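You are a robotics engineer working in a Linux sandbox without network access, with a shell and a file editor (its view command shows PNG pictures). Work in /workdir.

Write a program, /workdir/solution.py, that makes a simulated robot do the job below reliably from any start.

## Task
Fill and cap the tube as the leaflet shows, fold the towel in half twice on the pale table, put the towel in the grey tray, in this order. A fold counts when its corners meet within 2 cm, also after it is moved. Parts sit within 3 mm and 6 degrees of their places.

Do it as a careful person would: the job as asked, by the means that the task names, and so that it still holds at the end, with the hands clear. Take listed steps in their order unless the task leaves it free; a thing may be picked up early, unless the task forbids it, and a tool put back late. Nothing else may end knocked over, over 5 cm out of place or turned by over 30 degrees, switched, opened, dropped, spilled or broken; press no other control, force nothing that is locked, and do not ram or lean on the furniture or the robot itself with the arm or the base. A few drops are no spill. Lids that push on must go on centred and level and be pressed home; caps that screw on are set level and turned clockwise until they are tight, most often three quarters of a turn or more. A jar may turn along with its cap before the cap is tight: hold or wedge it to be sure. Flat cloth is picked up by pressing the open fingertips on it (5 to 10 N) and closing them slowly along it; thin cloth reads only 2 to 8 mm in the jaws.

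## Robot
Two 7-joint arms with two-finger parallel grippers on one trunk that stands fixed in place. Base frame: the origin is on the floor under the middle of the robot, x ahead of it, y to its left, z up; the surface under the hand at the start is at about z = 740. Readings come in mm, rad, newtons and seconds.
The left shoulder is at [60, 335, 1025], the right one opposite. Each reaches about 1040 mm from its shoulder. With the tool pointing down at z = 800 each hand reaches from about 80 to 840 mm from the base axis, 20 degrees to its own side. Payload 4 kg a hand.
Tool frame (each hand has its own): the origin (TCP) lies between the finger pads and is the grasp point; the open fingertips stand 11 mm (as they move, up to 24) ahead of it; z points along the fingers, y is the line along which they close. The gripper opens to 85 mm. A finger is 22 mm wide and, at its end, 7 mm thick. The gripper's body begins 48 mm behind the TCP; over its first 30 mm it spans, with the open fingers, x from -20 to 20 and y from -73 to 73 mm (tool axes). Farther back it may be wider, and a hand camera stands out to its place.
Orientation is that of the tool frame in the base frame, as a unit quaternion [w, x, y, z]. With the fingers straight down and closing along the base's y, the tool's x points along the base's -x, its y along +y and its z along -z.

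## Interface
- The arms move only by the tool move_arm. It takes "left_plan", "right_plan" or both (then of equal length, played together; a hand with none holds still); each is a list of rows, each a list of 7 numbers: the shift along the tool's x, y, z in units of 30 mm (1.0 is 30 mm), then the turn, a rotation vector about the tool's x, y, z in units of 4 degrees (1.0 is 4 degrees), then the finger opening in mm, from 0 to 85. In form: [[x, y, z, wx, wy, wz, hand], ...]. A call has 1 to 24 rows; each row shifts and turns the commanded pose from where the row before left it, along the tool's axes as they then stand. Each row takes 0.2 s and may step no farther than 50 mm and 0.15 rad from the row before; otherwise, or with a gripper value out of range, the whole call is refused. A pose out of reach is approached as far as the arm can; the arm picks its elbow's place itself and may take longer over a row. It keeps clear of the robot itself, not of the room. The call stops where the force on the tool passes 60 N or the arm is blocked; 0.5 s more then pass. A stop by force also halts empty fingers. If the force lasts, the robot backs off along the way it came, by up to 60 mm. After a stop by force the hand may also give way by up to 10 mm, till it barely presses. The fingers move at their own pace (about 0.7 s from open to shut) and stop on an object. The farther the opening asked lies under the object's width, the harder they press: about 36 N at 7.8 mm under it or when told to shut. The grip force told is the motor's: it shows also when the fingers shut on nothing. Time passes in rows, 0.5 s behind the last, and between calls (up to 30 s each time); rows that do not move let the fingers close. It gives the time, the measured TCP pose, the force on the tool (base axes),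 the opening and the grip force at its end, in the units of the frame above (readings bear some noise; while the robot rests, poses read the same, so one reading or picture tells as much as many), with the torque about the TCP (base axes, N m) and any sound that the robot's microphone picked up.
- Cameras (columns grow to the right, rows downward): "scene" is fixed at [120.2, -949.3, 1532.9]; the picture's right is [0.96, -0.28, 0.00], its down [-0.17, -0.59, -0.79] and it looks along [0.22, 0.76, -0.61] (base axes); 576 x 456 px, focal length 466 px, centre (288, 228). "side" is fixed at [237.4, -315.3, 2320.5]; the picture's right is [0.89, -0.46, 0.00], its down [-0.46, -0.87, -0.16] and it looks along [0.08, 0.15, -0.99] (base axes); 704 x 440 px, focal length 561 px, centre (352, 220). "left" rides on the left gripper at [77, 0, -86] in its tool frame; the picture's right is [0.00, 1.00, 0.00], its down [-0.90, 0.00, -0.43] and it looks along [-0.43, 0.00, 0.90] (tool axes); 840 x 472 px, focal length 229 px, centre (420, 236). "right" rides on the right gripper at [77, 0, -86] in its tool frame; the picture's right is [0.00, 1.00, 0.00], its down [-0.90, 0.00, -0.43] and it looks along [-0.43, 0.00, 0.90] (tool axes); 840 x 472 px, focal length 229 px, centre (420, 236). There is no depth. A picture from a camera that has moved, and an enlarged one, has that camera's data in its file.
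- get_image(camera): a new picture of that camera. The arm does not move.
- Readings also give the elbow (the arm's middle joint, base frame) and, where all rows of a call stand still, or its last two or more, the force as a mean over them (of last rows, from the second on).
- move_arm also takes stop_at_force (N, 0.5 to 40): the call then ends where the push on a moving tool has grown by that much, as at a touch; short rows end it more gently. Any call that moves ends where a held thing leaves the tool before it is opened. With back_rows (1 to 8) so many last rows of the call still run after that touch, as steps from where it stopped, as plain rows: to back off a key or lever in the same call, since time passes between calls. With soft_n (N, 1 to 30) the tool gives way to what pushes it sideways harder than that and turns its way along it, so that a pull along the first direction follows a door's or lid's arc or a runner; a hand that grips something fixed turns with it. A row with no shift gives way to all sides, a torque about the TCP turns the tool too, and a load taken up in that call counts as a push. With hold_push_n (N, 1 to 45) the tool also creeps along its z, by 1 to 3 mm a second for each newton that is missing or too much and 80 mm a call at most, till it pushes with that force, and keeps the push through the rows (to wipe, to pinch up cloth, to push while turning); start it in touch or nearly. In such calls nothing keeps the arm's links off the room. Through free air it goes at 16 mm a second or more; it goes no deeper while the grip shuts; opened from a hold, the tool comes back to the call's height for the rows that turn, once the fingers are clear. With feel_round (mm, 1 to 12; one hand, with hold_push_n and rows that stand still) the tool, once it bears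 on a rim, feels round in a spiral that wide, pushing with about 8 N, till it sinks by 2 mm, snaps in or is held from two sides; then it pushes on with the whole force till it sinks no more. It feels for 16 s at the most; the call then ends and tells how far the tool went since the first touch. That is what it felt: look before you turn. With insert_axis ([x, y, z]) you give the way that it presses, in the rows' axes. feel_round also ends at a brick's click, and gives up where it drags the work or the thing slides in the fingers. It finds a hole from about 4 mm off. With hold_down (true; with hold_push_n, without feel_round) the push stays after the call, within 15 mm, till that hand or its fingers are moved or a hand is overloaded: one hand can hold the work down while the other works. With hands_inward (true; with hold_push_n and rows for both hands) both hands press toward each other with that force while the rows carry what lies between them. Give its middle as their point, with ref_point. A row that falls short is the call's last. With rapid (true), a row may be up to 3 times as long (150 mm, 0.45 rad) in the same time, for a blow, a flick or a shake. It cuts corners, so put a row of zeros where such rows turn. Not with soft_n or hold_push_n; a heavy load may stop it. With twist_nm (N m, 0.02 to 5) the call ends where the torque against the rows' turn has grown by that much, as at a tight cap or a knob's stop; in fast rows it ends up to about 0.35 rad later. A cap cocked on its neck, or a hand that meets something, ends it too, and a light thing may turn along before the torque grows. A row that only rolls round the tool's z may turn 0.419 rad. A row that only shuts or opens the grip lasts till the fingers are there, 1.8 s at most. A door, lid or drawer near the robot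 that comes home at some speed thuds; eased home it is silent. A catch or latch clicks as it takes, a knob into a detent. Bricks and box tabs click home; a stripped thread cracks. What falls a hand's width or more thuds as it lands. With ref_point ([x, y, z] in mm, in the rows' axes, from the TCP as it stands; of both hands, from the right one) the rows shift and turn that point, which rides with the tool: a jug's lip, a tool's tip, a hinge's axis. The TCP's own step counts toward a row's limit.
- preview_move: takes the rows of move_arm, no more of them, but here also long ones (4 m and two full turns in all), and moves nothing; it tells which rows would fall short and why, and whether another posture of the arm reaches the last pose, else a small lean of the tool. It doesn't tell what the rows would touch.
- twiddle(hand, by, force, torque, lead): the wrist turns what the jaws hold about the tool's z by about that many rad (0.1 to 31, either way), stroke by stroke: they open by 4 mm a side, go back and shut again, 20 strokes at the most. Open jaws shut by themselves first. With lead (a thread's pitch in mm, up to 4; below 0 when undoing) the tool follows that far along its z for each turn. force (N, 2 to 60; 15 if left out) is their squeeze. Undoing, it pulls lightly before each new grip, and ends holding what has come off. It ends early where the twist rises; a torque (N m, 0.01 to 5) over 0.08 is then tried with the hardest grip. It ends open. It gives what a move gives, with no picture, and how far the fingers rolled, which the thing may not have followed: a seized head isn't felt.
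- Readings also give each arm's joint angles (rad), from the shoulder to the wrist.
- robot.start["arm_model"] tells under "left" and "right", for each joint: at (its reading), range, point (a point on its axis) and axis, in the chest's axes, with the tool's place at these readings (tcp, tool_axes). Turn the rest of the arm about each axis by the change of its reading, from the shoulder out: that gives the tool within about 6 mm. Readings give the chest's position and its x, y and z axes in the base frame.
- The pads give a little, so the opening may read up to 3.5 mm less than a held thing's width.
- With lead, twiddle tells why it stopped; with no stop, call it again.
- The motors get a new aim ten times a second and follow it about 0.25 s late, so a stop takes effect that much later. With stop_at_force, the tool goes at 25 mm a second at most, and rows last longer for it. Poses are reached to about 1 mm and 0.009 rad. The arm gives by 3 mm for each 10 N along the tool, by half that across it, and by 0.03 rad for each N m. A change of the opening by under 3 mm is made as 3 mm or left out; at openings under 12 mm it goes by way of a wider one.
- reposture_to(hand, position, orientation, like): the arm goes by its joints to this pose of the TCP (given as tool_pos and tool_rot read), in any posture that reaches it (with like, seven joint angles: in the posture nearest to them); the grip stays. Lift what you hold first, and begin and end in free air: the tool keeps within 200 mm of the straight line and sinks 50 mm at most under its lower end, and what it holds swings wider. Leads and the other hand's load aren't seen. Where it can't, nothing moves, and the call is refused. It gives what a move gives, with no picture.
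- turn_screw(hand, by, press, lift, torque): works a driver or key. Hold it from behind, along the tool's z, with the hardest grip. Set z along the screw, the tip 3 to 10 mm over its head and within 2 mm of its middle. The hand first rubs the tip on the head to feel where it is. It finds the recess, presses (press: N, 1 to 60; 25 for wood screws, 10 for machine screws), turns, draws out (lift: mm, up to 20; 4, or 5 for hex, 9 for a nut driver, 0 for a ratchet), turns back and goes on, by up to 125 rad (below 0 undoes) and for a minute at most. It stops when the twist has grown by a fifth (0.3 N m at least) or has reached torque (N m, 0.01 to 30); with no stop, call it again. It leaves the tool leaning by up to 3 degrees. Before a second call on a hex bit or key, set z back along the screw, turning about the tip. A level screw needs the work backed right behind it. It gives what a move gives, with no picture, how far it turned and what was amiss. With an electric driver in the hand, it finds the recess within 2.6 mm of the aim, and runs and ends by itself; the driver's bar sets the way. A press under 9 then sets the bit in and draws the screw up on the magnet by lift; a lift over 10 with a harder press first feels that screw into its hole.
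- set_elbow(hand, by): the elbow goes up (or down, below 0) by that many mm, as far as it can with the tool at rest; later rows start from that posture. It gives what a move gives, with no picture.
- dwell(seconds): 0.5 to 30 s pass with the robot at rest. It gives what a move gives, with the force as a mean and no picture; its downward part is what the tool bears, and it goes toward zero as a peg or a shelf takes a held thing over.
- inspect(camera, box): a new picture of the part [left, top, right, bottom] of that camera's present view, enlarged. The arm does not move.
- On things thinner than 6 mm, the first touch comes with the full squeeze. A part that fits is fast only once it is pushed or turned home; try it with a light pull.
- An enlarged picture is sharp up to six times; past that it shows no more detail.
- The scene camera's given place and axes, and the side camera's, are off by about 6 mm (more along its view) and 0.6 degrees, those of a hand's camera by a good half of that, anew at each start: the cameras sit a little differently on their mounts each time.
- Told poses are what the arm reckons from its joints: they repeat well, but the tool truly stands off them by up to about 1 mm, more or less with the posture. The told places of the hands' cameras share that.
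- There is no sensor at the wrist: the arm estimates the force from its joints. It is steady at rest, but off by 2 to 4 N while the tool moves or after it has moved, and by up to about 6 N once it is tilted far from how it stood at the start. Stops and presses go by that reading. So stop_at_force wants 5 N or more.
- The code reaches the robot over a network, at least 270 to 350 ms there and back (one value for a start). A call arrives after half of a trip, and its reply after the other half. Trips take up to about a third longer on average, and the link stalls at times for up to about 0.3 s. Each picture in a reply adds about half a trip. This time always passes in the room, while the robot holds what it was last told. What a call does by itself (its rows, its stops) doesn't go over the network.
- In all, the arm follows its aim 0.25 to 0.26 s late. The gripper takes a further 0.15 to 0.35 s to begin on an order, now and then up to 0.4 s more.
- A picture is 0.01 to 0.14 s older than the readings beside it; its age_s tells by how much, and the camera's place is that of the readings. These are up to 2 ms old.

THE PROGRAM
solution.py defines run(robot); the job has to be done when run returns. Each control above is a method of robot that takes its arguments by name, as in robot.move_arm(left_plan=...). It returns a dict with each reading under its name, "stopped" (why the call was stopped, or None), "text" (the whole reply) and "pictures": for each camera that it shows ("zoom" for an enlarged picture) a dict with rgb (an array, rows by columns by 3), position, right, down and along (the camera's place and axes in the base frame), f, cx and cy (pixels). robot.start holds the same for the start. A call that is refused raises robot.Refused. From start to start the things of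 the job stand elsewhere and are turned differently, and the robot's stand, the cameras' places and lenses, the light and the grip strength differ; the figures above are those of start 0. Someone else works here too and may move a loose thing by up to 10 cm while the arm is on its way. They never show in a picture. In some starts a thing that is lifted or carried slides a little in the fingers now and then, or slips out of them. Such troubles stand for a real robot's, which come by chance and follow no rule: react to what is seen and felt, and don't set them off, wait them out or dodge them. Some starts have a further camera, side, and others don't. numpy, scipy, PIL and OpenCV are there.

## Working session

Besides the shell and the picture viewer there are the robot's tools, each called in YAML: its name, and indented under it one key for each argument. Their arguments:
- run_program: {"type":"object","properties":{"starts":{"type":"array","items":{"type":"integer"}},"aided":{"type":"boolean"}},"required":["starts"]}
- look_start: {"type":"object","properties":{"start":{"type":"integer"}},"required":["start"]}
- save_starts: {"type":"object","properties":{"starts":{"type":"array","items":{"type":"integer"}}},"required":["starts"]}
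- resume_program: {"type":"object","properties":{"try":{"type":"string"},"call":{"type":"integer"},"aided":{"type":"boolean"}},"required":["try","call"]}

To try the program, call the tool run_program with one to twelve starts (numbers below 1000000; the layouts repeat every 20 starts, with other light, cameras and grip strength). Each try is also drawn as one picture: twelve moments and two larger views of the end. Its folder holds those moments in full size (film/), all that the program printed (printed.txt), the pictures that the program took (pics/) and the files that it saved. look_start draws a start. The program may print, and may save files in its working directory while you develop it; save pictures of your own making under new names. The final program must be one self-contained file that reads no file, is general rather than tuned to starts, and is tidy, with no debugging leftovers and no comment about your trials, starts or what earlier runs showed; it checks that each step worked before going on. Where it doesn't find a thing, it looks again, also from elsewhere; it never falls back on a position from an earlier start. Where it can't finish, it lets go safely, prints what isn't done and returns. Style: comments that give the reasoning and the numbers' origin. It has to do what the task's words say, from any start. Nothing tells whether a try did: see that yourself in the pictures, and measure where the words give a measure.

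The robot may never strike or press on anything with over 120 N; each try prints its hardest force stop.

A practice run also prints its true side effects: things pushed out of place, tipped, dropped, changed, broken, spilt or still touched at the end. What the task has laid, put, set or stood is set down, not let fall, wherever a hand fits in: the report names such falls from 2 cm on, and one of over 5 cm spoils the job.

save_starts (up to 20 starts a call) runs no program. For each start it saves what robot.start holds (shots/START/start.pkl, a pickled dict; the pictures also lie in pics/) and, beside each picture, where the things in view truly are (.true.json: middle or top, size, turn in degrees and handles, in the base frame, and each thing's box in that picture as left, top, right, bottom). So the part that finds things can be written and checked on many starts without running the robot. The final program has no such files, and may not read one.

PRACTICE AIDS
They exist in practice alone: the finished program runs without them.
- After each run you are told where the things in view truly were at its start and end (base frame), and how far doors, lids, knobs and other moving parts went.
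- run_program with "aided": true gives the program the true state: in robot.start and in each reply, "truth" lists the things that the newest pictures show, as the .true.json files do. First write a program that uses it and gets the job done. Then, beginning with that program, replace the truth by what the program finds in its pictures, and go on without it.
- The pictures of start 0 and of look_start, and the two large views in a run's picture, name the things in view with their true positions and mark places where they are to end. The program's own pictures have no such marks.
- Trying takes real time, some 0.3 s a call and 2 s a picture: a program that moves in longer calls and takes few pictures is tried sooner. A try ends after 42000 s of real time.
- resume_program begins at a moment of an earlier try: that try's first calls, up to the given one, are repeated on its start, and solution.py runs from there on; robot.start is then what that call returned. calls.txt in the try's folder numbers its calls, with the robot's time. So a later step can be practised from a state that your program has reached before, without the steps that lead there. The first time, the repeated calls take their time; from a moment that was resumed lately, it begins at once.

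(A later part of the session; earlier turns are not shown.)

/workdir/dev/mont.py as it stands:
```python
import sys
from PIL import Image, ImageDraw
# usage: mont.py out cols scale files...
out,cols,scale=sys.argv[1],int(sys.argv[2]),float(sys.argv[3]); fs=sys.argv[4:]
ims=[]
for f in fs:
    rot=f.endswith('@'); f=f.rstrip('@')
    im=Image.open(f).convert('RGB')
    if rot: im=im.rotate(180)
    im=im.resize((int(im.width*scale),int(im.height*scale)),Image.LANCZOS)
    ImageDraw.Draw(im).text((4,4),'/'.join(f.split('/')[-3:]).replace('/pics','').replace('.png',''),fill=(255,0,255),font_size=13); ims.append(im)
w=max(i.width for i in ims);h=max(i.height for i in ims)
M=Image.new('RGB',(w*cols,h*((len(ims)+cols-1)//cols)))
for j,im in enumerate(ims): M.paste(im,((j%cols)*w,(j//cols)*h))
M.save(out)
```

View /workdir/view/m.png

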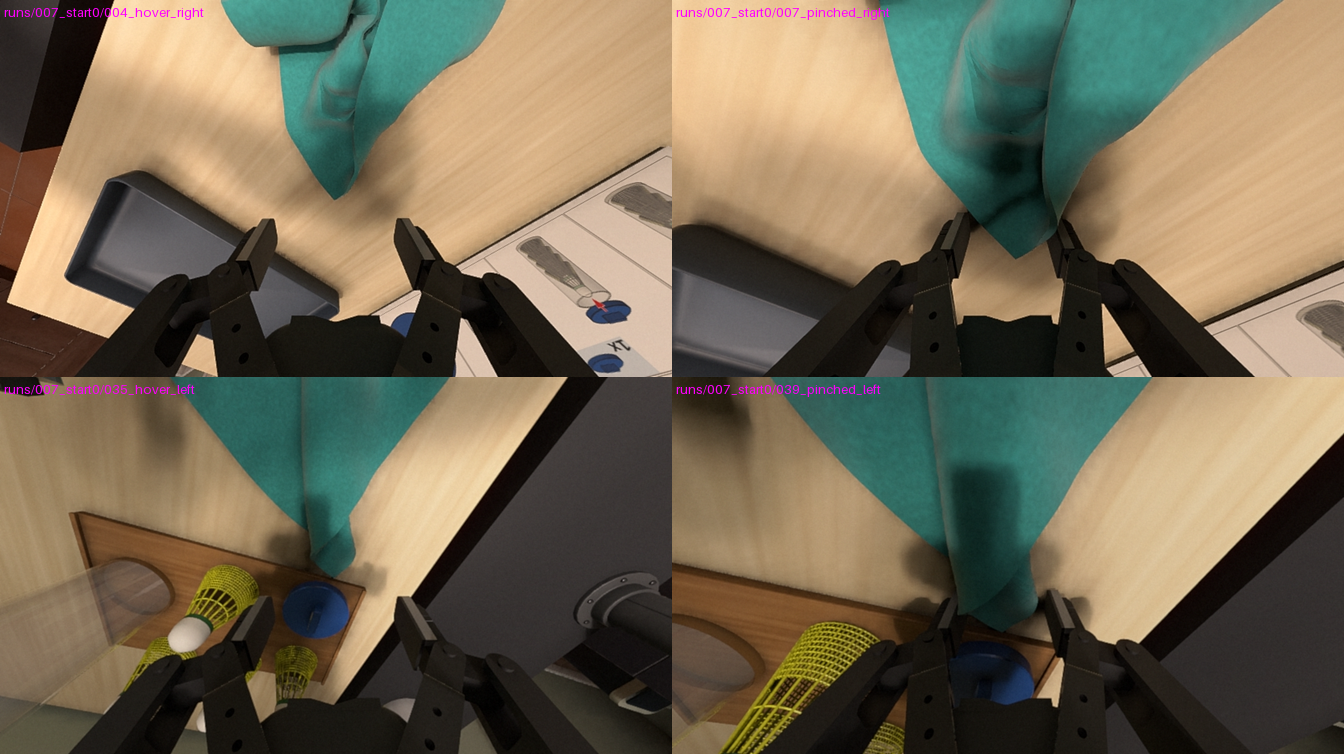

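run_program:
  starts: [0,3,4,7,9,10,16,1,2,5,18]
  aided: true

```text
start 0: the program ran to its end; ended at 212 s after 124 calls; force stops 1, the hardest at 60 N; side effects: none; picture: runs/014_start0/film.png
truly, at the start (base frame, mm): clear tube middle [503.0, 201.0, 837.0], turned -99.0 degrees; practice shuttle middle [294.0, 255.0, 790.0], turned 95.0 degrees; practice shuttle middle [372.0, 285.0, 790.0], turned -165.0 degrees; practice shuttle middle [462.0, 306.0, 790.0], turned -138.0 degrees; practice shuttle middle [403.0, 163.0, 790.0], turned 95.0 degrees; pull cap middle [299.0, 153.0, 761.0], turned 95.0 degrees; towel middle [338.0, -124.0, 761.0], its own corners [[247.0, -118.0, 743.0], [323.0, -68.0, 743.0], [306.0, -39.0, 774.0], [440.0, -260.0, 754.0]], 25% lying open; pale table top [615.0, -125.0, 740.0], turned -90.0 degrees; grey tray top [419.0, -487.0, 744.0], turned 91.0 degrees; shuttle board middle [398.0, 213.0, 746.0], turned -85.0 degrees; tube leaflet middle [743.0, -179.0, 873.0], turned -89.0 degrees
truly, at the end (base frame, mm): clear tube middle [503.0, 201.0, 837.0], turned -99.0 degrees; practice shuttle middle [294.0, 255.0, 790.0], turned 95.0 degrees; practice shuttle middle [372.0, 285.0, 790.0], turned -165.0 degrees; practice shuttle middle [462.0, 306.0, 790.0], turned -138.0 degrees; practice shuttle middle [403.0, 163.0, 790.0], turned 95.0 degrees; pull cap middle [299.0, 153.0, 761.0], turned 95.0 degrees; towel middle [364.0, -169.0, 750.0], its own corners [[379.0, -29.0, 743.0], [302.0, 84.0, 743.0], [478.0, -309.0, 743.0], [301.0, -376.0, 803.0]], 51% lying open; pale table top [615.0, -125.0, 740.0], turned -90.0 degrees; grey tray top [419.0, -487.0, 744.0], turned 91.0 degrees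; grey tray middle [419.0, -487.0, 755.0], turned -89.0 degrees; tube leaflet middle [743.0, -179.0, 873.0], turned -89.0 degrees

start 3: the program ran to its end; ended at 238 s after 124 calls; force stops 0; side effects: none; picture: runs/014_start3/film.png
truly, at the start (base frame, mm): clear tube middle [545.0, 127.0, 837.0], turned -50.0 degrees; practice shuttle middle [357.0, 282.0, 790.0], turned 83.0 degrees; practice shuttle middle [486.0, 328.0, 787.0], turned -88.0 degrees; practice shuttle middle [556.0, 256.0, 790.0], turned 83.0 degrees; practice shuttle middle [443.0, 168.0, 790.0], turned 83.0 degrees; pull cap middle [340.0, 181.0, 761.0], turned 83.0 degrees; towel middle [452.0, -79.0, 762.0], its own corners [[365.0, -63.0, 743.0], [446.0, -25.0, 744.0], [437.0, 15.0, 770.0], [530.0, -229.0, 764.0]], 26% lying open; pale table top [665.0, -125.0, 740.0], turned -90.0 degrees; grey tray top [427.0, -510.0, 744.0], turned 88.0 degrees; shuttle board middle [450.0, 217.0, 746.0], turned -97.0 degrees
truly, at the end (base frame, mm): clear tube middle [538.0, 135.0, 837.0], turned -62.0 degrees; practice shuttle middle [357.0, 282.0, 790.0], turned 83.0 degrees; practice shuttle middle [486.0, 328.0, 787.0], turned -88.0 degrees; practice shuttle middle [555.0, 256.0, 790.0], turned 83.0 degrees; practice shuttle middle [443.0, 168.0, 790.0], turned 83.0 degrees; pull cap middle [340.0, 181.0, 761.0], turned 83.0 degrees; towel middle [477.0, -139.0, 753.0], its own corners [[535.0, 1.0, 743.0], [651.0, -83.0, 765.0], [499.0, -185.0, 766.0], [357.0, -363.0, 746.0]], 43% lying open; pale table top [665.0, -125.0, 740.0], turned -90.0 degrees; grey tray top [427.0, -510.0, 744.0], turned 88.0 degrees; tube leaflet middle [834.0, -24.0, 873.0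], turned -93.0 degrees; shuttle board middle [450.0, 217.0, 746.0], turned -97.0 degrees; grey tray middle [427.0, -510.0, 755.0], turned -92.0 degrees

start 4: the program ran to its end; ended at 224 s after 125 calls; force stops 0; side effects: none; picture: runs/014_start4/film.png
truly, at the start (base frame, mm): clear tube middle [510.0, 173.0, 837.0], turned -162.0 degrees; practice shuttle middle [295.0, 333.0, 787.0], turned 179.0 degrees; practice shuttle middle [404.0, 297.0, 790.0], turned 107.0 degrees; practice shuttle middle [497.0, 322.0, 790.0], turned -8.0 degrees; practice shuttle middle [425.0, 112.0, 787.0], turned -83.0 degrees; pull cap middle [321.0, 158.0, 761.0], turned -168.0 degrees; towel middle [412.0, -179.0, 761.0], its own corners [[317.0, -177.0, 743.0], [386.0, -122.0, 743.0], [408.0, -80.0, 747.0], [518.0, -307.0, 750.0]], 29% lying open; pale table top [615.0, -125.0, 740.0], turned -90.0 degrees; grey tray top [403.0, -485.0, 744.0], turned 100.0 degrees; shuttle board middle [416.0, 229.0, 746.0], turned -86.0 degrees
truly, at the end (base frame, mm): clear tube middle [510.0, 173.0, 837.0], turned -162.0 degrees; practice shuttle middle [295.0, 333.0, 787.0], turned 180.0 degrees; practice shuttle middle [404.0, 297.0, 790.0], turned 107.0 degrees; practice shuttle middle [497.0, 322.0, 790.0], turned -8.0 degrees; practice shuttle middle [441.0, 121.0, 788.0], turned -75.0 degrees; pull cap middle [321.0, 158.0, 761.0], turned -168.0 degrees; towel middle [468.0, -137.0, 747.0], its own corners [[512.0, -356.0, 774.0], [557.0, -257.0, 745.0], [357.0, 35.0, 749.0], [605.0, -88.0, 749.0]], 57% lying open; pale table top [615.0, -125.0, 740.0], turned -90.0 degrees; grey tray top [403.0, -482.0, 744.0], turned 100.0 degrees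; tube leaflet middle [799.0, 8.0, 873.0], turned -77.0 degrees; grey tray middle [403.0, -482.0, 755.0], turned -80.0 degrees; shuttle board middle [416.0, 229.0, 746.0], turned -86.0 degrees

start 7: the program ran to its end; ended at 222 s after 125 calls; force stops 0; side effects: none; picture: runs/014_start7/film.png
truly, at the start (base frame, mm): clear tube middle [546.0, 216.0, 837.0], turned -94.0 degrees; practice shuttle middle [338.0, 304.0, 790.0], turned 64.0 degrees; practice shuttle middle [450.0, 326.0, 790.0], turned 86.0 degrees; practice shuttle middle [567.0, 379.0, 787.0], turned -90.0 degrees; practice shuttle middle [443.0, 224.0, 790.0], turned 86.0 degrees; pull cap middle [340.0, 172.0, 760.0], turned 28.0 degrees; towel middle [477.0, -116.0, 760.0], its own corners [[382.0, -133.0, 743.0], [436.0, -62.0, 743.0], [434.0, -35.0, 759.0], [619.0, -211.0, 752.0]], 27% lying open; pale table top [665.0, -75.0, 740.0], turned -90.0 degrees; grey tray top [473.0, -445.0, 744.0], turned 91.0 degrees; shuttle board middle [446.0, 274.0, 746.0], turned -94.0 degrees
truly, at the end (base frame, mm): clear tube middle [546.0, 216.0, 837.0], turned -94.0 degrees; practice shuttle middle [338.0, 304.0, 790.0], turned 64.0 degrees; practice shuttle middle [450.0, 326.0, 790.0], turned 86.0 degrees; practice shuttle middle [567.0, 379.0, 787.0], turned -90.0 degrees; practice shuttle middle [443.0, 224.0, 790.0], turned 86.0 degrees; pull cap middle [340.0, 172.0, 760.0], turned 28.0 degrees; towel middle [439.0, -123.0, 750.0], its own corners [[438.0, -209.0, 761.0], [544.0, -247.0, 749.0], [384.0, 102.0, 743.0], [572.0, -89.0, 763.0]], 50% lying open; pale table top [665.0, -75.0, 740.0], turned -90.0 degrees; grey tray top [469.0, -440.0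, 744.0], turned 90.0 degrees; tube leaflet middle [798.0, -35.0, 873.0], turned -91.0 degrees; grey tray middle [469.0, -440.0, 755.0], turned -90.0 degrees; shuttle board middle [446.0, 274.0, 746.0], turned -94.0 degrees

start 9: the program ran to its end; ended at 52 s after 26 calls; force stops 0; side effects: court towel is still touched; picture: runs/014_start9/film.png
truly, at the start (base frame, mm): clear tube middle [529.0, 203.0, 837.0], turned -103.0 degrees; practice shuttle middle [352.0, 347.0, 790.0], turned 77.0 degrees; practice shuttle middle [450.0, 325.0, 790.0], turned 77.0 degrees; practice shuttle middle [547.0, 334.0, 790.0], turned -145.0 degrees; practice shuttle middle [428.0, 180.0, 790.0], turned 64.0 degrees; pull cap middle [326.0, 248.0, 761.0], turned 77.0 degrees; towel middle [472.0, -60.0, 761.0], its own corners [[376.0, -45.0, 743.0], [455.0, -1.0, 743.0], [454.0, 26.0, 757.0], [566.0, -194.0, 747.0]], 27% lying open; pale table top [665.0, -75.0, 740.0], turned -90.0 degrees; grey tray top [475.0, -448.0, 744.0], turned 90.0 degrees; shuttle board middle [438.0, 274.0, 746.0], turned -103.0 degrees
truly, at the end (base frame, mm): clear tube middle [529.0, 203.0, 837.0], turned -103.0 degrees; practice shuttle middle [352.0, 347.0, 790.0], turned 77.0 degrees; practice shuttle middle [450.0, 325.0, 790.0], turned 77.0 degrees; practice shuttle middle [547.0, 334.0, 790.0], turned -145.0 degrees; practice shuttle middle [428.0, 180.0, 790.0], turned 64.0 degrees; pull cap middle [326.0, 248.0, 761.0], turned 77.0 degrees; towel middle [369.0, -365.0, 884.0], its own corners [[300.0, -370.0, 743.0], [366.0, -348.0, 990.0], [363.0, -327.0, 994.0], [375.0, -353.0, 798.0]], 11% lying open; pale table top [665.0, -75.0, 740.0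], turned -90.0 degrees; grey tray top [475.0, -448.0, 744.0], turned 90.0 degrees; grey tray middle [475.0, -448.0, 755.0], turned -90.0 degrees; tube leaflet middle [763.0, -56.0, 873.0], turned -99.0 degrees
EXC Failed('pinch')

start 10: the program ran to its end; ended at 218 s after 124 calls; force stops 0; side effects: none; picture: runs/014_start10/film.png
truly, at the start (base frame, mm): clear tube middle [473.0, 146.0, 837.0], turned -113.0 degrees; practice shuttle middle [278.0, 357.0, 787.0], turned 65.0 degrees; practice shuttle middle [372.0, 329.0, 790.0], turned 47.0 degrees; practice shuttle middle [474.0, 265.0, 790.0], turned 39.0 degrees; practice shuttle middle [373.0, 187.0, 790.0], turned 88.0 degrees; pull cap middle [266.0, 150.0, 761.0], turned -140.0 degrees; towel middle [412.0, -82.0, 761.0], its own corners [[319.0, -77.0, 743.0], [394.0, -23.0, 743.0], [404.0, 4.0, 743.0], [520.0, -211.0, 748.0]], 27% lying open; pale table top [615.0, -125.0, 740.0], turned -90.0 degrees; grey tray top [387.0, -510.0, 744.0], turned 80.0 degrees; shuttle board middle [375.0, 237.0, 746.0], turned -92.0 degrees
truly, at the end (base frame, mm): clear tube middle [473.0, 146.0, 837.0], turned -113.0 degrees; practice shuttle middle [278.0, 357.0, 787.0], turned 65.0 degrees; practice shuttle middle [372.0, 329.0, 790.0], turned 47.0 degrees; practice shuttle middle [474.0, 265.0, 790.0], turned 39.0 degrees; practice shuttle middle [373.0, 187.0, 790.0], turned 88.0 degrees; pull cap middle [266.0, 150.0, 761.0], turned -140.0 degrees; towel middle [572.0, -55.0, 751.0], its own corners [[585.0, -55.0, 754.0], [469.0, 106.0, 746.0], [700.0, -205.0, 743.0], [444.0, -257.0, 757.0]], 47% lying open; pale table top [615.0, -125.0, 740.0], turned -90.0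 degrees; grey tray top [387.0, -510.0, 744.0], turned 80.0 degrees; tube leaflet middle [833.0, -30.0, 873.0], turned -84.0 degrees; grey tray middle [387.0, -510.0, 755.0], turned -100.0 degrees; shuttle board middle [375.0, 237.0, 746.0], turned -92.0 degrees

start 16: the program ran to its end; ended at 218 s after 124 calls; force stops 0; side effects: none; picture: runs/014_start16/film.png
truly, at the start (base frame, mm): clear tube middle [504.0, 127.0, 837.0], turned -93.0 degrees; practice shuttle middle [306.0, 275.0, 790.0], turned 110.0 degrees; practice shuttle middle [427.0, 295.0, 787.0], turned -74.0 degrees; practice shuttle middle [522.0, 268.0, 790.0], turned 29.0 degrees; practice shuttle middle [419.0, 128.0, 790.0], turned -179.0 degrees; pull cap middle [292.0, 149.0, 761.0], turned -106.0 degrees; towel middle [424.0, -147.0, 761.0], its own corners [[330.0, -134.0, 743.0], [404.0, -87.0, 743.0], [406.0, -62.0, 760.0], [520.0, -284.0, 745.0]], 27% lying open; pale table top [615.0, -125.0, 740.0], turned -90.0 degrees; grey tray top [381.0, -509.0, 744.0], turned 94.0 degrees; shuttle board middle [403.0, 182.0, 746.0], turned -93.0 degrees; grey tray middle [381.0, -509.0, 755.0], turned -86.0 degrees; tube leaflet middle [763.0, -55.0, 873.0], turned -85.0 degrees
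truly, at the end (base frame, mm): clear tube middle [504.0, 127.0, 837.0], turned -93.0 degrees; practice shuttle middle [306.0, 275.0, 790.0], turned 110.0 degrees; practice shuttle middle [427.0, 295.0, 787.0], turned -74.0 degrees; practice shuttle middle [522.0, 268.0, 790.0], turned 29.0 degrees; practice shuttle middle [419.0, 128.0, 790.0], turned -179.0 degrees; pull cap middle [292.0, 149.0, 761.0], turned -106.0 degrees; towel middle [480.0, -195.0, 751.0], its own corners [[406.0, -346.0, 743.0], [560.0, -283.0, 745.0], [465.0, 32.0, 743.0], [574.0, -164.0, 757.0]], 46% lying open; pale table top [615.0, -125.0, 740.0], turned -90.0 degrees; grey tray top [381.0, -509.0, 744.0], turned 94.0 degrees; tube leaflet middle [763.0, -55.0, 873.0], turned -85.0 degrees; grey tray middle [381.0, -509.0, 755.0], turned -86.0 degrees; shuttle board middle [403.0, 182.0, 746.0], turned -93.0 degrees

start 1: the program ran to its end; ended at 104 s after 63 calls; force stops 1, the hardest at 87 N; side effects: ck tube is still touched; picture: runs/014_start1/film.png
truly, at the start (base frame, mm): clear tube middle [470.0, 105.0, 835.0], turned -22.0 degrees; practice shuttle middle [287.0, 327.0, 790.0], turned -119.0 degrees; practice shuttle middle [401.0, 281.0, 790.0], turned 83.0 degrees; practice shuttle middle [497.0, 331.0, 787.0], turned -146.0 degrees; practice shuttle middle [388.0, 180.0, 790.0], turned 83.0 degrees; pull cap middle [285.0, 192.0, 761.0], turned 83.0 degrees; towel middle [370.0, -163.0, 762.0], its own corners [[273.0, -147.0, 744.0], [350.0, -103.0, 744.0], [354.0, -79.0, 764.0], [448.0, -313.0, 751.0]], 27% lying open; pale table top [615.0, -125.0, 740.0], turned -90.0 degrees; grey tray top [384.0, -503.0, 744.0], turned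 90.0 degrees; shuttle board middle [394.0, 230.0, 746.0], turned -97.0 degrees
truly, at the end (base frame, mm): clear tube middle [428.0, 273.0, 839.0], turned 113.0 degrees; practice shuttle middle [287.0, 327.0, 790.0], turned -119.0 degrees; practice shuttle middle [364.0, 305.0, 790.0], turned 93.0 degrees; practice shuttle middle [497.0, 332.0, 787.0], turned -147.0 degrees; practice shuttle middle [430.0, 272.0, 796.0], turned -136.0 degrees; pull cap middle [285.0, 192.0, 761.0], turned 83.0 degrees; towel middle [370.0, -163.0, 762.0], its own corners [[273.0, -147.0, 744.0], [350.0, -103.0, 744.0], [354.0, -79.0, 764.0], [448.0, -313.0, 751.0]], 27% lying open; pale table top [615.0, -125.0, 740.0], turned -90.0 degrees; grey tray top [384.0, -503.0, 744.0], turned 90.0 degrees; shuttle board middle [394.0, 230.0, 746.0], turned -97.0 degrees; grey tray middle [384.0, -503.0, 755.0], turned -90.0 degrees
EXC Failed('the left hand was stopped on its way')

start 2: the program ran to its end; ended at 327 s after 214 calls; force stops 1, the hardest at 80 N; side effects: ck cap is still touched; picture: runs/014_start2/film.png
truly, at the start (base frame, mm): clear tube middle [493.0, 159.0, 837.0], turned -95.0 degrees; practice shuttle middle [299.0, 277.0, 790.0], turned 85.0 degrees; practice shuttle middle [392.0, 299.0, 790.0], turned 143.0 degrees; practice shuttle middle [498.0, 261.0, 790.0], turned 85.0 degrees; practice shuttle middle [390.0, 167.0, 790.0], turned 85.0 degrees; pull cap middle [293.0, 115.0, 759.0], turned -92.0 degrees; towel middle [391.0, -144.0, 762.0], its own corners [[302.0, -143.0, 743.0], [372.0, -91.0, 744.0], [358.0, -55.0, 769.0], [507.0, -269.0, 758.0]], 26% lying open; pale table top [615.0, -125.0, 740.0], turned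 -90.0 degrees; grey tray top [400.0, -482.0, 744.0], turned 91.0 degrees; shuttle board middle [394.0, 217.0, 746.0], turned -95.0 degrees; grey tray middle [400.0, -482.0, 755.0], turned -89.0 degrees
truly, at the end (base frame, mm): clear tube middle [496.0, 158.0, 838.0], turned -95.0 degrees; practice shuttle middle [498.0, 157.0, 848.0], turned 78.0 degrees; practice shuttle middle [496.0, 157.0, 821.0], turned 145.0 degrees; practice shuttle middle [495.0, 157.0, 795.0], turned 68.0 degrees; practice shuttle middle [499.0, 157.0, 874.0], turned 127.0 degrees; pull cap middle [499.0, 154.0, 938.0], turned -89.0 degrees; towel middle [391.0, -144.0, 762.0], its own corners [[302.0, -143.0, 743.0], [372.0, -91.0, 744.0], [358.0, -55.0, 769.0], [507.0, -269.0, 758.0]], 26% lying open; pale table top [615.0, -125.0, 740.0], turned -90.0 degrees; grey tray top [400.0, -482.0, 744.0], turned 91.0 degrees; shuttle board middle [394.0, 217.0, 746.0], turned -95.0 degrees; grey tray middle [400.0, -482.0, 755.0], turned -89.0 degrees; tube leaflet middle [751.0, -83.0, 873.0], turned -108.0 degrees
EXC Failed('the left hand was stopped on its way')

start 5: the program ran to its end; ended at 328 s after 213 calls; force stops 0; side effects: none; picture: runs/014_start5/film.png
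truly, at the start (base frame, mm): clear tube middle [523.0, 196.0, 837.0], turned -106.0 degrees; practice shuttle middle [350.0, 375.0, 790.0], turned -2.0 degrees; practice shuttle middle [462.0, 328.0, 790.0], turned -123.0 degrees; practice shuttle middle [556.0, 314.0, 790.0], turned 68.0 degrees; practice shuttle middle [423.0, 225.0, 790.0], turned 74.0 degrees; pull cap middle [323.0, 253.0, 761.0], turned 74.0 degrees; towel middle [419.0, -36.0, 762.0], its own corners [[333.0, -16.0, 743.0], [412.0, 19.0, 744.0], [398.0, 51.0, 772.0], [492.0, -188.0, 754.0]], 26% lying open; pale table top [665.0, -75.0, 740.0], turned -90.0 degrees; grey tray top [440.0, -438.0, 744.0], turned 97.0 degrees; shuttle board middle [437.0, 273.0, 746.0], turned -106.0 degrees
truly, at the end (base frame, mm): clear tube middle [522.0, 197.0, 837.0], turned -105.0 degrees; practice shuttle middle [524.0, 197.0, 847.0], turned -11.0 degrees; practice shuttle middle [524.0, 197.0, 821.0], turned -125.0 degrees; practice shuttle middle [524.0, 195.0, 873.0], turned 56.0 degrees; practice shuttle middle [524.0, 197.0, 794.0], turned 62.0 degrees; pull cap middle [522.0, 197.0, 932.0], turned 71.0 degrees; towel middle [419.0, -36.0, 762.0], its own corners [[333.0, -16.0, 743.0], [412.0, 19.0, 744.0], [398.0, 51.0, 772.0], [492.0, -188.0, 754.0]], 26% lying open; pale table top [665.0, -75.0, 740.0], turned -90.0 degrees; grey tray top [440.0, -438.0, 744.0], turned 97.0 degrees; shuttle board middle [437.0, 273.0, 746.0], turned -106.0 degrees; grey tray middle [440.0, -438.0, 755.0], turned -83.0 degrees

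start 18: the program ran to its end; ended at 291 s after 199 calls; force stops 0; side effects: none; picture: runs/014_start18/film.png
truly, at the start (base frame, mm): clear tube middle [522.0, 161.0, 837.0], turned -90.0 degrees; practice shuttle middle [318.0, 263.0, 790.0], turned 90.0 degrees; practice shuttle middle [419.0, 300.0, 790.0], turned 54.0 degrees; practice shuttle middle [531.0, 282.0, 790.0], turned -88.0 degrees; practice shuttle middle [428.0, 141.0, 790.0], turned -61.0 degrees; pull cap middle [314.0, 161.0, 761.0], turned 90.0 degrees; towel middle [389.0, -69.0, 762.0], its own corners [[306.0, -56.0, 743.0], [373.0, -11.0, 743.0], [371.0, 20.0, 767.0], [490.0, -209.0, 751.0]], 26% lying open; pale table top [615.0, -125.0, 740.0], turned -90.0 degrees; grey tray top [401.0, -498.0, 744.0], turned 88.0 degrees; shuttle board middle [418.0, 211.0, 746.0], turned -90.0 degrees; tube leaflet middle [725.0, -63.0, 873.0], turned -80.0 degrees
truly, at the end (base frame, mm): clear tube middle [521.0, 161.0, 837.0], turned -90.0 degrees; practice shuttle middle [521.0, 159.0, 873.0], turned 90.0 degrees; practice shuttle middle [521.0, 159.0, 847.0], turned -134.0 degrees; practice shuttle middle [522.0, 160.0, 821.0], turned -77.0 degrees; practice shuttle middle [522.0, 160.0, 794.0], turned -52.0 degrees; pull cap middle [521.0, 161.0, 932.0], turned 92.0 degrees; towel middle [389.0, -69.0, 762.0], its own corners [[306.0, -56.0, 743.0], [373.0, -11.0, 743.0], [371.0, 20.0, 767.0], [490.0, -209.0, 751.0]], 26% lying open; pale table top [615.0, -125.0, 740.0], turned -90.0 degrees; grey tray top [401.0, -498.0, 744.0], turned 88.0 degrees; shuttle board middle [418.0, 211.0, 746.0], turned -90.0 degrees; grey tray middle [401.0, -498.0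, 755.0], turned -92.0 degrees; tube leaflet middle [725.0, -63.0, 873.0], turned -80.0 degrees
```

```bash
cd /workdir && for s in 0 4 10 16; do echo == $s; grep -v "^   #" runs/014_start$s/log.txt | cut -c1-170; done
```

```text
== 0
#0 t0 yb 108.0 yt -377.0 tube [503.0, 201.0, 837.0]
#7 t17 taco right [443, -261] a58 r[145, 106] c3 3.6 3.6 [15, -14, -8]
#8 t21 hang [[275, 25, 888], [380, 118, 798], [375, 12, 1083], [382, -20, 1281]] 0.1
#10 t28 tail [[347, -187, 743], [305, 0, 751], [416, -348, 817], [374, -361, 1012]] 0.4
#16 t43 taco left [304, 4] a86 r[228, 99] CLEAN c1 4.4 4.4 [-13, 20, -20]
#17 t46 diag [[430, -40, 841], [494, 84, 1038], [496, -308, 852], [494, -424, 1052]] 0.3
#19 t50 laid [[379, -29, 743], [323, 78, 794], [480, -311, 743], [324, -418, 807]] 0.5
#20 t51 SHORT stopped in row 1 (right hand): the force on the tool passed its limit at 60 N (the readings are from after the stop); the commanded pose is now the measured
#24 t58 ['[272, -411] a48 r[258, 8]', '[480, -311] a90 r[144, 263] CLEAN', '[460, 0] a111 r[154, 229] CLEAN', '[307, 68] a69 r[287, 95]']
#25 t62 SHORT None
#26 t62 TRIAL 0 (60, 45, 10) [480, -309] a91 r[153, 237] CLEAN err [0, 2] z 743.0
#27 t65 SHORT None
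#30 t70 SHORT None
#35 t77 SHORT None
#35 t77    w 0.0 28.2 z 834.7 [-17, -39, 0] lift 0.0 [-11, -42, 0] down [5, -39, 0] free [5, -37, 0]
#36 t79 SHORT None
#37 t79 TRIAL 1 (60, 45, 6) [476, -308] a92 r[140, 219] CLEAN err [-3, 1] z 743.0
#38 t82 SHORT None
#41 t88 SHORT None
#46 t95 SHORT None
#46 t95    w 0.0 29.2 z 809.0 [-4, -32, 0] lift 0.0 [2, -34, 0] down [18, -32, 0] free [19, -31, 0]
#47 t97 SHORT None
#48 t97 TRIAL 2 (60, 66, 6) [476, -308] a92 r[140, 217] CLEAN err [-2, 1] z 743.0
#49 t99 SHORT None
#52 t105 SHORT None
#57 t112 SHORT None
#57 t112    w 0.0 28.3 z 798.8 [-4, -27, 0] lift 0.0 [1, -30, 0] down [18, -27, 0] free [18, -27, 0]
#58 t114 SHORT None
#59 t114 TRIAL 3 (72, 55, 6) [476, -308] a93 r[146, 217] CLEAN err [-2, 1] z 743.0
#60 t116 SHORT None
#63 t122 SHORT None
#68 t129 SHORT None
#68 t129    w 0.0 28.7 z 791.0 [3, -27, 0] lift 0.0 [8, -28, 0] down [25, -27, 0] free [25, -27, 0]
#69 t131 SHORT None
#70 t131 TRIAL 4 (45, 35, 6) [476, -308] a92 r[145, 219] CLEAN err [-2, 1] z 743.0
#71 t133 SHORT None
#74 t139 SHORT None
#79 t146 SHORT None
#79 t146    w 0.0 29.2 z 796.4 [10, -27, 0] lift 0.0 [15, -29, 0] down [32, -27, 0] free [32, -27, 0]
#80 t148 SHORT None
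#81 t148 TRIAL 5 (45, 54, 8) [476, -308] a93 r[147, 220] CLEAN err [-2, 1] z 743.0
#82 t150 SHORT None
#85 t155 SHORT None
#90 t162 SHORT None
#90 t162    w 0.0 29.2 z 792.6 [4, -25, 0] lift 0.0 [10, -27, 0] down [26, -25, 0] free [26, -25, 0]
#91 t164 SHORT None
#92 t164 TRIAL 6 (32, 42, 8) [476, -308] a92 r[146, 218] CLEAN err [-2, 1] z 743.0
#93 t166 SHORT None
#96 t171 SHORT None
#101 t178 SHORT None
#101 t178    w 0.0 28.8 z 793.4 [4, -25, 0] lift 0.0 [9, -27, 0] down [26, -25, 0] free [26, -25, 0]
#102 t179 SHORT None
#103 t179 TRIAL 7 (50, 25, 6) [476, -308] a92 r[148, 216] CLEAN err [-2, 1] z 743.0
#104 t181 SHORT None
#107 t186 SHORT None
#112 t193 SHORT None
#112 t193    w 0.0 28.8 z 795.5 [15, -26, 0] lift 0.0 [21, -29, 0] down [37, -26, 0] free [37, -26, 0]
#113 t195 SHORT None
#114 t195 TRIAL 8 (60, 45, 10) [476, -308] a93 r[146, 219] CLEAN err [-2, 1] z 743.0
#115 t197 SHORT None
#123 t212    w 0.0 28.7 z 786.2 [12, -25, 0] lift 0.0 [-58, -27, 0] down [-138, -25, 0] free [-138, -25, 0]
== 4
#0 t0 yb 124.0 yt -375.0 tube [510.0, 173.0, 837.0]
#7 t19 taco right [296, -249] a70 r[69, 9] c0 5.6 5.6 [-13, 26, -47]
#8 t22 hang [[379, -4, 1250], [371, -10, 1034], [302, 58, 860], [459, -14, 1002]] 0.1
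#10 t29 tail [[363, -351, 970], [339, -324, 754], [289, -66, 743], [400, -246, 743]] 0.3
#16 t43 taco left [287, -65] a84 r[85, 130] CLEAN c2 4.5 4.5 [-9, 14, -1]
#17 t46 diag [[478, -437, 1008], [502, -320, 810], [493, 50, 1060], [498, -143, 868]] 0.1
#19 t50 laid [[313, -429, 759], [506, -312, 744], [322, 46, 814], [478, -136, 743]] 0.5
#24 t57 ['[244, -432] a70 r[8, 8]', '[350, -455] a142 r[209, 69]', '[504, -318] a92 r[144, 213] CLEAN', '[475, -139] a92 r[293, 108] CLEAN', '[264, 33] a59 r[84, 296]']
#26 t60 TRIAL 0 (50, 25, 6) [476, -137] a90 r[309, 109] CLEAN err [-2, -1] z 743.0
#36 t74    w 0.0 21.9 z 767.1 [-16, -11, 0] lift 0.0 [-5, -13, 0] down [5, -14, -1] free [6, -13, 0]
#38 t75 TRIAL 1 (60, 45, 10) [482, -127] a90 r[316, 125] CLEAN err [-4, -3] z 743.0
#47 t93    w 6.3 10.7 z 767.0 [-1, -12, 0] lift 4.5 [-2, -12, 63] down [-2, -12, 1] free [-26, -21, 0]
#49 t94 TRIAL 2 (60, 45, 6) [505, -102] a96 r[275, 162] CLEAN err [-5, 2] z 743.0
#58 t112    w 5.9 9.7 z 767.4 [-2, -14, 1] lift 4.5 [-1, -13, 67] down [-1, -13, 2] free [-31, -20, 0]
#60 t114 TRIAL 3 (60, 66, 6) [530, -76] a96 r[282, 217] CLEAN err [-5, 1] z 743.0
#69 t132    w 5.9 13.6 z 767.8 [-12, -17, -2] lift 4.9 [-6, -3, 47] down [-17, -2, -1] free [-55, -14, 0]
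#71 t134 TRIAL 4 (72, 55, 6) [552, -48] a90 r[291, 260] CLEAN err [-2, -6] z 743.0
#80 t152    w 5.9 8.5 z 767.4 [-2, -14, 1] lift 4.5 [-1, -14, 66] down [-1, -14, 3] free [-26, -20, 0]
#82 t154 TRIAL 5 (45, 35, 6) [567, -19] a94 r[286, 238] CLEAN err [-2, -2] z 743.0
#91 t168    w 4.5 29.6 z 767.5 [-1, -15, 0] lift 4.5 [-1, -15, 64] down [-1, -15, 1] free [-24, -24, 0]
#93 t169 TRIAL 6 (45, 54, 8) [587, 6] a95 r[271, 301] CLEAN err [-2, -3] z 743.0
#102 t186    w 5.9 11.4 z 767.8 [-19, -9, 0] lift 4.9 [-9, -9, 48] down [-18, -8, -1] free [-43, -15, 0]
#104 t188 TRIAL 7 (32, 42, 8) [602, 33] a87 r[191, 393] CLEAN err [-1, -4] z 743.0
#113 t203    w 3.8 28.7 z 767.4 [-19, -9, 0] lift 3.8 [-11, -3, 46] down [-22, -5, 0] free [-30, -20, 0]
#115 t204 TRIAL 8 (50, 25, 6) [614, 57] a84 r[107, 280] CLEAN err [1, -3] z 743.0
#124 t223    w 6.6 3.6 z 767.6 [-1, -16, 3] lift 2.1 [0, -15, 87] down [1, -16, 12] free [-1, -16, 6]
== 10
#0 t0 yb 101.0 yt -400.0 tube [473.0, 146.0, 837.0]
#7 t14 taco right [527, -213] a74 r[62, 112] CLEAN c3 4.4 4.4 [13, -12, -10]
#8 t17 hang [[351, -39, 880], [380, 65, 788], [326, 75, 1087], [379, -25, 1279]] 0.1
#10 t25 tail [[376, -155, 743], [406, 0, 743], [371, -266, 798], [377, -365, 1011]] 0.4
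#16 t38 taco left [405, -2] a92 r[128, 226] CLEAN c1 4.8 4.8 [15, 23, -8]
#17 t40 diag [[576, -94, 840], [497, 32, 1051], [560, -361, 850], [494, -477, 1052]] 0.3
#19 t44 laid [[518, -84, 743], [328, 27, 807], [536, -353, 743], [324, -472, 805]] 0.6
#24 t52 ['[321, -482] a80 r[256, 71] CLEAN', '[532, -338] a110 r[169, 88] CLEAN', '[520, -88] a89 r[287, 140] CLEAN', '[294, 22] a37 r[171, 69]']
#26 t55 TRIAL 0 (50, 25, 6) [519, -86] a89 r[296, 146] CLEAN err [1, -2] z 743.0
#35 t69    w 8.4 20.3 z 769.1 [-3, -14, -1] lift 3.6 [0, -12, 61] down [2, -15, 2] free [-14, -36, 2]
#37 t71 TRIAL 1 (60, 45, 10) [552, -61] a95 r[141, 150] CLEAN err [-1, 0] z 745.0
#46 t90    w 6.4 8.6 z 766.9 [2, -8, 13] lift 4.4 [1, -8, 75] down [1, -9, 16] free [-20, -27, 10]
#48 t92 TRIAL 2 (60, 45, 6) [577, -49] a98 r[126, 159] CLEAN err [-1, -1] z 753.0
#57 t110    w 6.8 8.0 z 767.2 [2, -6, 15] lift 4.4 [1, -6, 81] down [1, -7, 17] free [-18, -31, 11]
#59 t112 TRIAL 3 (60, 66, 6) [607, -40] a98 r[130, 111] CLEAN err [0, -1] z 754.0
#68 t127    w 4.8 23.0 z 767.7 [-6, -20, -2] lift 4.8 [-12, -14, 56] down [-11, -16, -1] free [-42, -25, 2]
#70 t128 TRIAL 4 (72, 55, 6) [629, -26] a96 r[114, 126] CLEAN err [-3, -1] z 745.0
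#79 t144    w 16.4 21.5 z 766.9 [-6, -12, 3] lift 8.4 [-2, -11, 73] down [-1, -13, 12] free [-44, -15, 17]
#81 t146 TRIAL 5 (45, 35, 6) [669, 5] a97 r[102, 145] CLEAN err [3, 0] z 760.0
#90 t160    w 4.4 22.5 z 767.5 [-1, -18, -1] lift 4.4 [-1, -17, 66] down [0, -17, 0] free [-19, -17, 0]
#92 t161 TRIAL 6 (45, 54, 8) [686, 26] a108 r[81, 97] CLEAN err [-2, 1] z 743.0
#101 t179    w 6.8 8.9 z 767.4 [-13, -14, -2] lift 6.4 [-9, -20, 55] down [-10, -16, -2] free [-22, -15, 0]
#103 t181 TRIAL 7 (32, 42, 8) [698, 31] a120 r[81, 8] err [0, -3] z 743.0
#112 t195    w 5.2 23.5 z 767.4 [-16, -16, -1] lift 5.2 [-15, -19, 54] down [-13, -11, -1] free [-23, -12, 0]
#114 t196 TRIAL 8 (50, 25, 6) [711, 42] a124 r[80, 8] err [0, -7] z 743.0
#123 t217    w 6.8 5.5 z 768.6 [-4, -13, -2] lift 6.0 [-1, -13, 82] down [-4, -13, 7] free [14, -4, 11]
== 16
#0 t0 yb 77.0 yt -399.0 tube [504.0, 127.0, 837.0]
#7 t16 taco right [316, -223] a66 r[8, 82] c0 8.1 8.1 [-15, 9, -48]
#8 t20 hang [[371, -36, 1247], [389, -27, 1051], [275, 55, 942], [463, 6, 1043]] 0.1
#10 t27 tail [[366, -386, 977], [362, -385, 772], [296, -163, 751], [440, -362, 759]] 0.2
#16 t41 taco left [294, -154] a82 r[195, 102] CLEAN c2 7.1 7.1 [-10, 14, -21]
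#17 t44 diag [[481, -485, 1011], [492, -378, 825], [493, 3, 1039], [496, -216, 899]] 0.1
#19 t49 laid [[314, -480, 767], [476, -348, 761], [322, 1, 794], [441, -209, 749]] 0.4
#24 t57 ['[203, -444] a81 r[8, 113]', '[267, -490] a125 r[88, 8]', '[336, -522] a94 r[67, 91] CLEAN', '[407, -448] a25 r[8, 77]', '[421, -449] a116 r[102, 8]', '[481, -35
#26 t60 TRIAL 0 (45, 54, 8) [437, -203] a96 r[192, 61] CLEAN err [-4, 6] z 749.0
#35 t75    w 4.3 43.4 z 770.0 [-20, -17, 0] lift 4.3 [-9, -18, 47] down [-20, -17, 0] free [-48, -26, 2]
#37 t77 TRIAL 1 (32, 42, 8) [471, -191] a92 r[60, 91] CLEAN err [-5, 1] z 745.0
#46 t94    w 4.0 16.9 z 767.7 [-25, -2, 2] lift 4.0 [-17, 7, 40] down [-27, 5, 2] free [-39, -12, 2]
#48 t96 TRIAL 2 (50, 25, 6) [491, -164] a90 r[68, 188] CLEAN err [-6, 1] z 745.0
#57 t110    w 1.9 36.1 z 767.3 [-1, -14, 11] lift 1.9 [0, -14, 77] down [-1, -14, 13] free [-9, -28, 7]
#59 t112 TRIAL 3 (60, 45, 10) [520, -142] a93 r[307, 123] CLEAN err [-4, 1] z 750.0
#68 t127    w 4.3 43.1 z 766.5 [-2, -14, 7] lift 4.3 [-2, -13, 69] down [-2, -13, 9] free [-24, -25, 5]
#70 t129 TRIAL 4 (60, 45, 6) [540, -121] a97 r[296, 143] CLEAN err [-8, 4] z 748.0
#79 t148    w 5.9 13.8 z 766.7 [-2, -15, 6] lift 4.0 [-2, -14, 71] down [-2, -14, 8] free [-27, -22, 4]
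#81 t149 TRIAL 5 (60, 66, 6) [564, -95] a94 r[291, 182] CLEAN err [-6, 4] z 747.0
#90 t164    w 4.0 42.2 z 767.1 [-19, -14, 0] lift 4.0 [-9, -16, 46] down [-19, -16, 0] free [-44, -20, 3]
#92 t166 TRIAL 6 (72, 55, 6) [582, -75] a89 r[293, 451] CLEAN err [-6, 1] z 746.0
#101 t186    w 6.5 15.3 z 767.3 [-2, -13, 4] lift 4.0 [-2, -13, 71] down [-3, -14, 6] free [-32, -20, 3]
#103 t188 TRIAL 7 (45, 35, 6) [597, -44] a101 r[286, 95] CLEAN err [-9, 2] z 746.0
#112 t201    w 4.0 42.8 z 766.8 [-2, -14, 0] lift 4.0 [-2, -14, 66] down [-1, -14, 1] free [-24, -23, 2]
#114 t203 TRIAL 8 (45, 54, 8) [621, -17] a94 r[282, 239] CLEAN err [-4, 2] z 745.0
#123 t218    w 4.3 43.0 z 767.1 [-19, -8, 0] lift 4.3 [-13, -9, 68] down [-18, -9, 8] free [-29, -11, 14]
```

```bash
cd /workdir && for s in 3 7; do echo == $s; grep -v "^   #" runs/014_start$s/log.txt | cut -c1-150 | sed 's/^#[0-9]* t[0-9]* //'; done; grep -v "^   #" runs/014_start9/log.txt | cut -c1-150|head -8; cd runs/014_start4; ls *z.png | tr '\n' ' '; python3 ../../dev/mont.py ../../view/m.png 6 0.36 $(ls *z.png | sed -n '4,6p;13,27p') 124_left.png
```

```text
== 3
yb 82.0 yt -400.0 tube [545.0, 127.0, 837.0]
taco right [540, -235] a48 r[99, 126] c3 4.5 4.5 [8, -10, -6]
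hang [[308, 55, 873], [409, 32, 776], [363, -9, 1058], [376, -38, 1283]] 0.1
tail [[240, -160, 743], [464, -20, 754], [382, -286, 795], [374, -379, 1014]] 0.3
taco left [467, -19] a49 r[195, 8] c1 5.1 4.8 [9, 13, 0]
diag [[431, -118, 822], [491, 2, 1059], [513, -276, 938], [492, -490, 1054]] 0.3
laid [[447, -117, 746], [324, -3, 814], [416, -284, 773], [321, -485, 810]] 0.4
['[314, -485] a62 r[65, 89]', '[353, -452] a199 r[8, 59]', '[444, -120] a161 r[8, 8]', '[410, -55] a115 r[144, 67]', '[287, -24] a78 r[152, 14
TRIAL 0 (45, 35, 6) [446, -117] a154 r[8, 8] err [-1, 0] z 744.0
   w 6.7 8.0 z 773.1 [-21, -17, -1] lift 4.8 [-20, -22, 0] down [-12, -22, -1] free [2, -19, 0]
TRIAL 1 (45, 54, 8) [459, -58] a132 r[57, 86] err [2, 61] z 743.0
   w 6.7 18.9 z 771.2 [-1, -58, 1] lift 6.4 [-4, -42, 2] down [6, -38, 0] free [19, -36, 0]
TRIAL 2 (32, 42, 8) [478, -54] a152 r[81, 8] err [25, 41] z 743.0
   w 8.0 13.8 z 770.6 [15, -27, -1] lift 7.0 [3, -21, 2] down [15, -18, -2] free [27, -19, 0]
TRIAL 3 (50, 25, 6) [499, -42] a121 r[82, 101] err [39, 39] z 743.0
   w 3.5 21.8 z 770.1 [45, -14, 0] lift 3.2 [50, -29, 2] down [59, -29, 0] free [60, -29, 0]
TRIAL 4 (60, 45, 10) [523, -31] a121 r[76, 312] err [40, 50] z 743.0
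   w 8.0 20.3 z 770.1 [37, -20, 0] lift 6.4 [36, -36, 2] down [44, -32, 0] free [54, -32, 0]
TRIAL 5 (60, 45, 6) [490, 60] a34 r[71, 95] err [-14, 140] z 743.0
   w 5.1 6.2 z 767.4 [-12, 124, 0] lift 4.8 [0, 125, 0] down [10, 123, 0] free [10, 123, 0]
TRIAL 6 (60, 66, 6) [556, -8] a116 r[100, 348] err [51, 71] z 743.0
   w 13.1 21.2 z 770.7 [34, -25, 0] lift 10.2 [18, -3, 1] down [26, 2, -2] free [41, 3, 0]
TRIAL 7 (72, 55, 6) [570, -18] a127 r[153, 315] err [65, 20] z 743.0
   w 9.9 21.1 z 770.8 [16, 3, -2] lift 9.6 [-4, 11, 3] down [9, 19, -2] free [22, 20, 0]
TRIAL 8 (45, 35, 6) [511, 74] a204 r[82, 8] err [-25, 76] z 743.0
   w 4.5 22.4 z 784.8 [63, 3, 0] lift 4.5 [-5, 3, 0] down [-88, 3, 0] free [-90, 4, 0]
== 7
yb 169.0 yt -335.0 tube [546.0, 216.0, 837.0]
taco right [408, -224] a75 r[75, 8] c0 7.2 6.8 [-14, 55, -25]
hang [[338, 31, 1277], [349, 35, 1034], [336, 127, 907], [413, -34, 1045]] 0.1
tail [[330, -309, 990], [360, -307, 743], [373, -97, 743], [362, -340, 746]] 0.2
taco left [373, -96] a70 r[149, 8] c2 4.8 4.8 [0, 27, -11]
diag [[453, -349, 1029], [511, -262, 812], [492, 102, 1049], [505, -115, 900]] 0.1
laid [[314, -364, 777], [515, -276, 749], [325, 99, 804], [447, -110, 746]] 0.4
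['[295, -409] a4 r[36, 16]', '[512, -277] a89 r[186, 90] CLEAN', '[443, -108] a94 r[267, 63] CLEAN', '[254, 61] a49 r[319, 259]']
TRIAL 0 (45, 35, 6) [442, -108] a93 r[289, 63] CLEAN err [-6, 3] z 746.0
   w 4.4 29.6 z 768.1 [-3, -17, 0] lift 4.4 [-2, -17, 68] down [-3, -18, 0] free [-23, -21, 0]
TRIAL 1 (45, 54, 8) [460, -92] a98 r[63, 95] CLEAN err [-14, -1] z 743.0
   w 5.6 19.7 z 767.3 [-18, -12, -1] lift 5.2 [-8, -4, 48] down [-17, -5, -1] free [-47, -10, 0]
TRIAL 2 (32, 42, 8) [484, -57] a82 r[64, 144] CLEAN err [-5, 1] z 743.0
   w 3.6 30.0 z 767.3 [-17, -11, 0] lift 3.6 [-18, -8, 64] down [-18, -8, 0] free [-25, -17, 0]
TRIAL 3 (50, 25, 6) [489, -41] a92 r[119, 178] CLEAN err [-7, -2] z 743.0
   w 0.0 1.6 z 766.9 [-2, -15, -2] lift 0.0 [3, -14, 1] down [13, -14, 1] free [19, -20, 2]
TRIAL 4 (60, 45, 10) [497, -38] a90 r[113, 140] CLEAN err [-5, 1] z 745.0
   w 4.4 29.7 z 766.4 [-2, -13, 3] lift 4.4 [-2, -12, 68] down [-2, -13, 5] free [-25, -20, 1]
TRIAL 5 (60, 45, 6) [508, -11] a94 r[91, 164] CLEAN err [-8, 1] z 744.0
   w 4.4 29.9 z 766.8 [-2, -12, 1] lift 4.4 [-2, -12, 68] down [-2, -12, 1] free [-27, -19, 0]
TRIAL 6 (60, 66, 6) [523, 19] a93 r[91, 167] CLEAN err [-7, 0] z 743.0
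   w 7.2 10.7 z 767.9 [-19, -14, -1] lift 6.4 [-15, -5, 52] down [-19, -6, -1] free [-46, -15, 0]
TRIAL 7 (72, 55, 6) [531, 47] a85 r[94, 224] CLEAN err [-7, -2] z 743.0
   w 6.8 12.3 z 767.3 [-3, -10, 2] lift 6.8 [-4, -10, 69] down [-3, -9, 3] free [-35, -13, 6]
TRIAL 8 (45, 35, 6) [537, 86] a75 r[91, 343] CLEAN err [1, 0] z 749.0
   w 4.4 29.2 z 766.8 [-2, -17, 2] lift 4.4 [-2, -17, 89] down [-2, -17, 10] free [15, -19, 20]
#0 t0 yb 158.0 yt -338.0 tube [529.0, 203.0, 837.0]
#7 t17 taco right [447, 31] a155 r[60, 8] c2 9.2 8.5 [-6, 15, -23]
#8 t20 hang [[344, 4, 1006], [379, 3, 1265], [373, 23, 1273], [351, -11, 1070]] 0.1
#10 t28 tail [[325, -319, 762], [369, -345, 992], [366, -323, 996], [377, -343, 801]] 0.1
#12 t31 SHORT None
#14 t33 SHORT None
#16 t37 SHORT None
#16 t37 taco left [408, -428] a80 r[157, 77] CLEAN c3 0.0 0.0 [-66, -102, -202]
029_leftz.png 032_leftz.png 033_scenez.png 041_leftz.png 043_leftz.png 044_scenez.png 052_leftz.png 054_leftz.png 055_scenez.png 063_leftz.png 065_leftz.png 066_scenez.png 074_leftz.png 076_leftz.png 077_scenez.png 085_leftz.png 087_leftz.png 088_scenez.png 096_leftz.png 098_leftz.png 099_scenez.png 107_leftz.png 109_leftz.png 110_scenez.png 118_leftz.png 120_leftz.png 121_scenez.png Traceback (most recent call last):
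  File "/workdir/runs/014_start4/../../dev/mont.py", line 8, in <module>
    im=Image.open(f).convert('RGB')
       ~~~~~~~~~~^^^
    fp = builtins.open(filename, "rb")
FileNotFoundError: [Errno 2] No such file or directory: '124_left.png'
```

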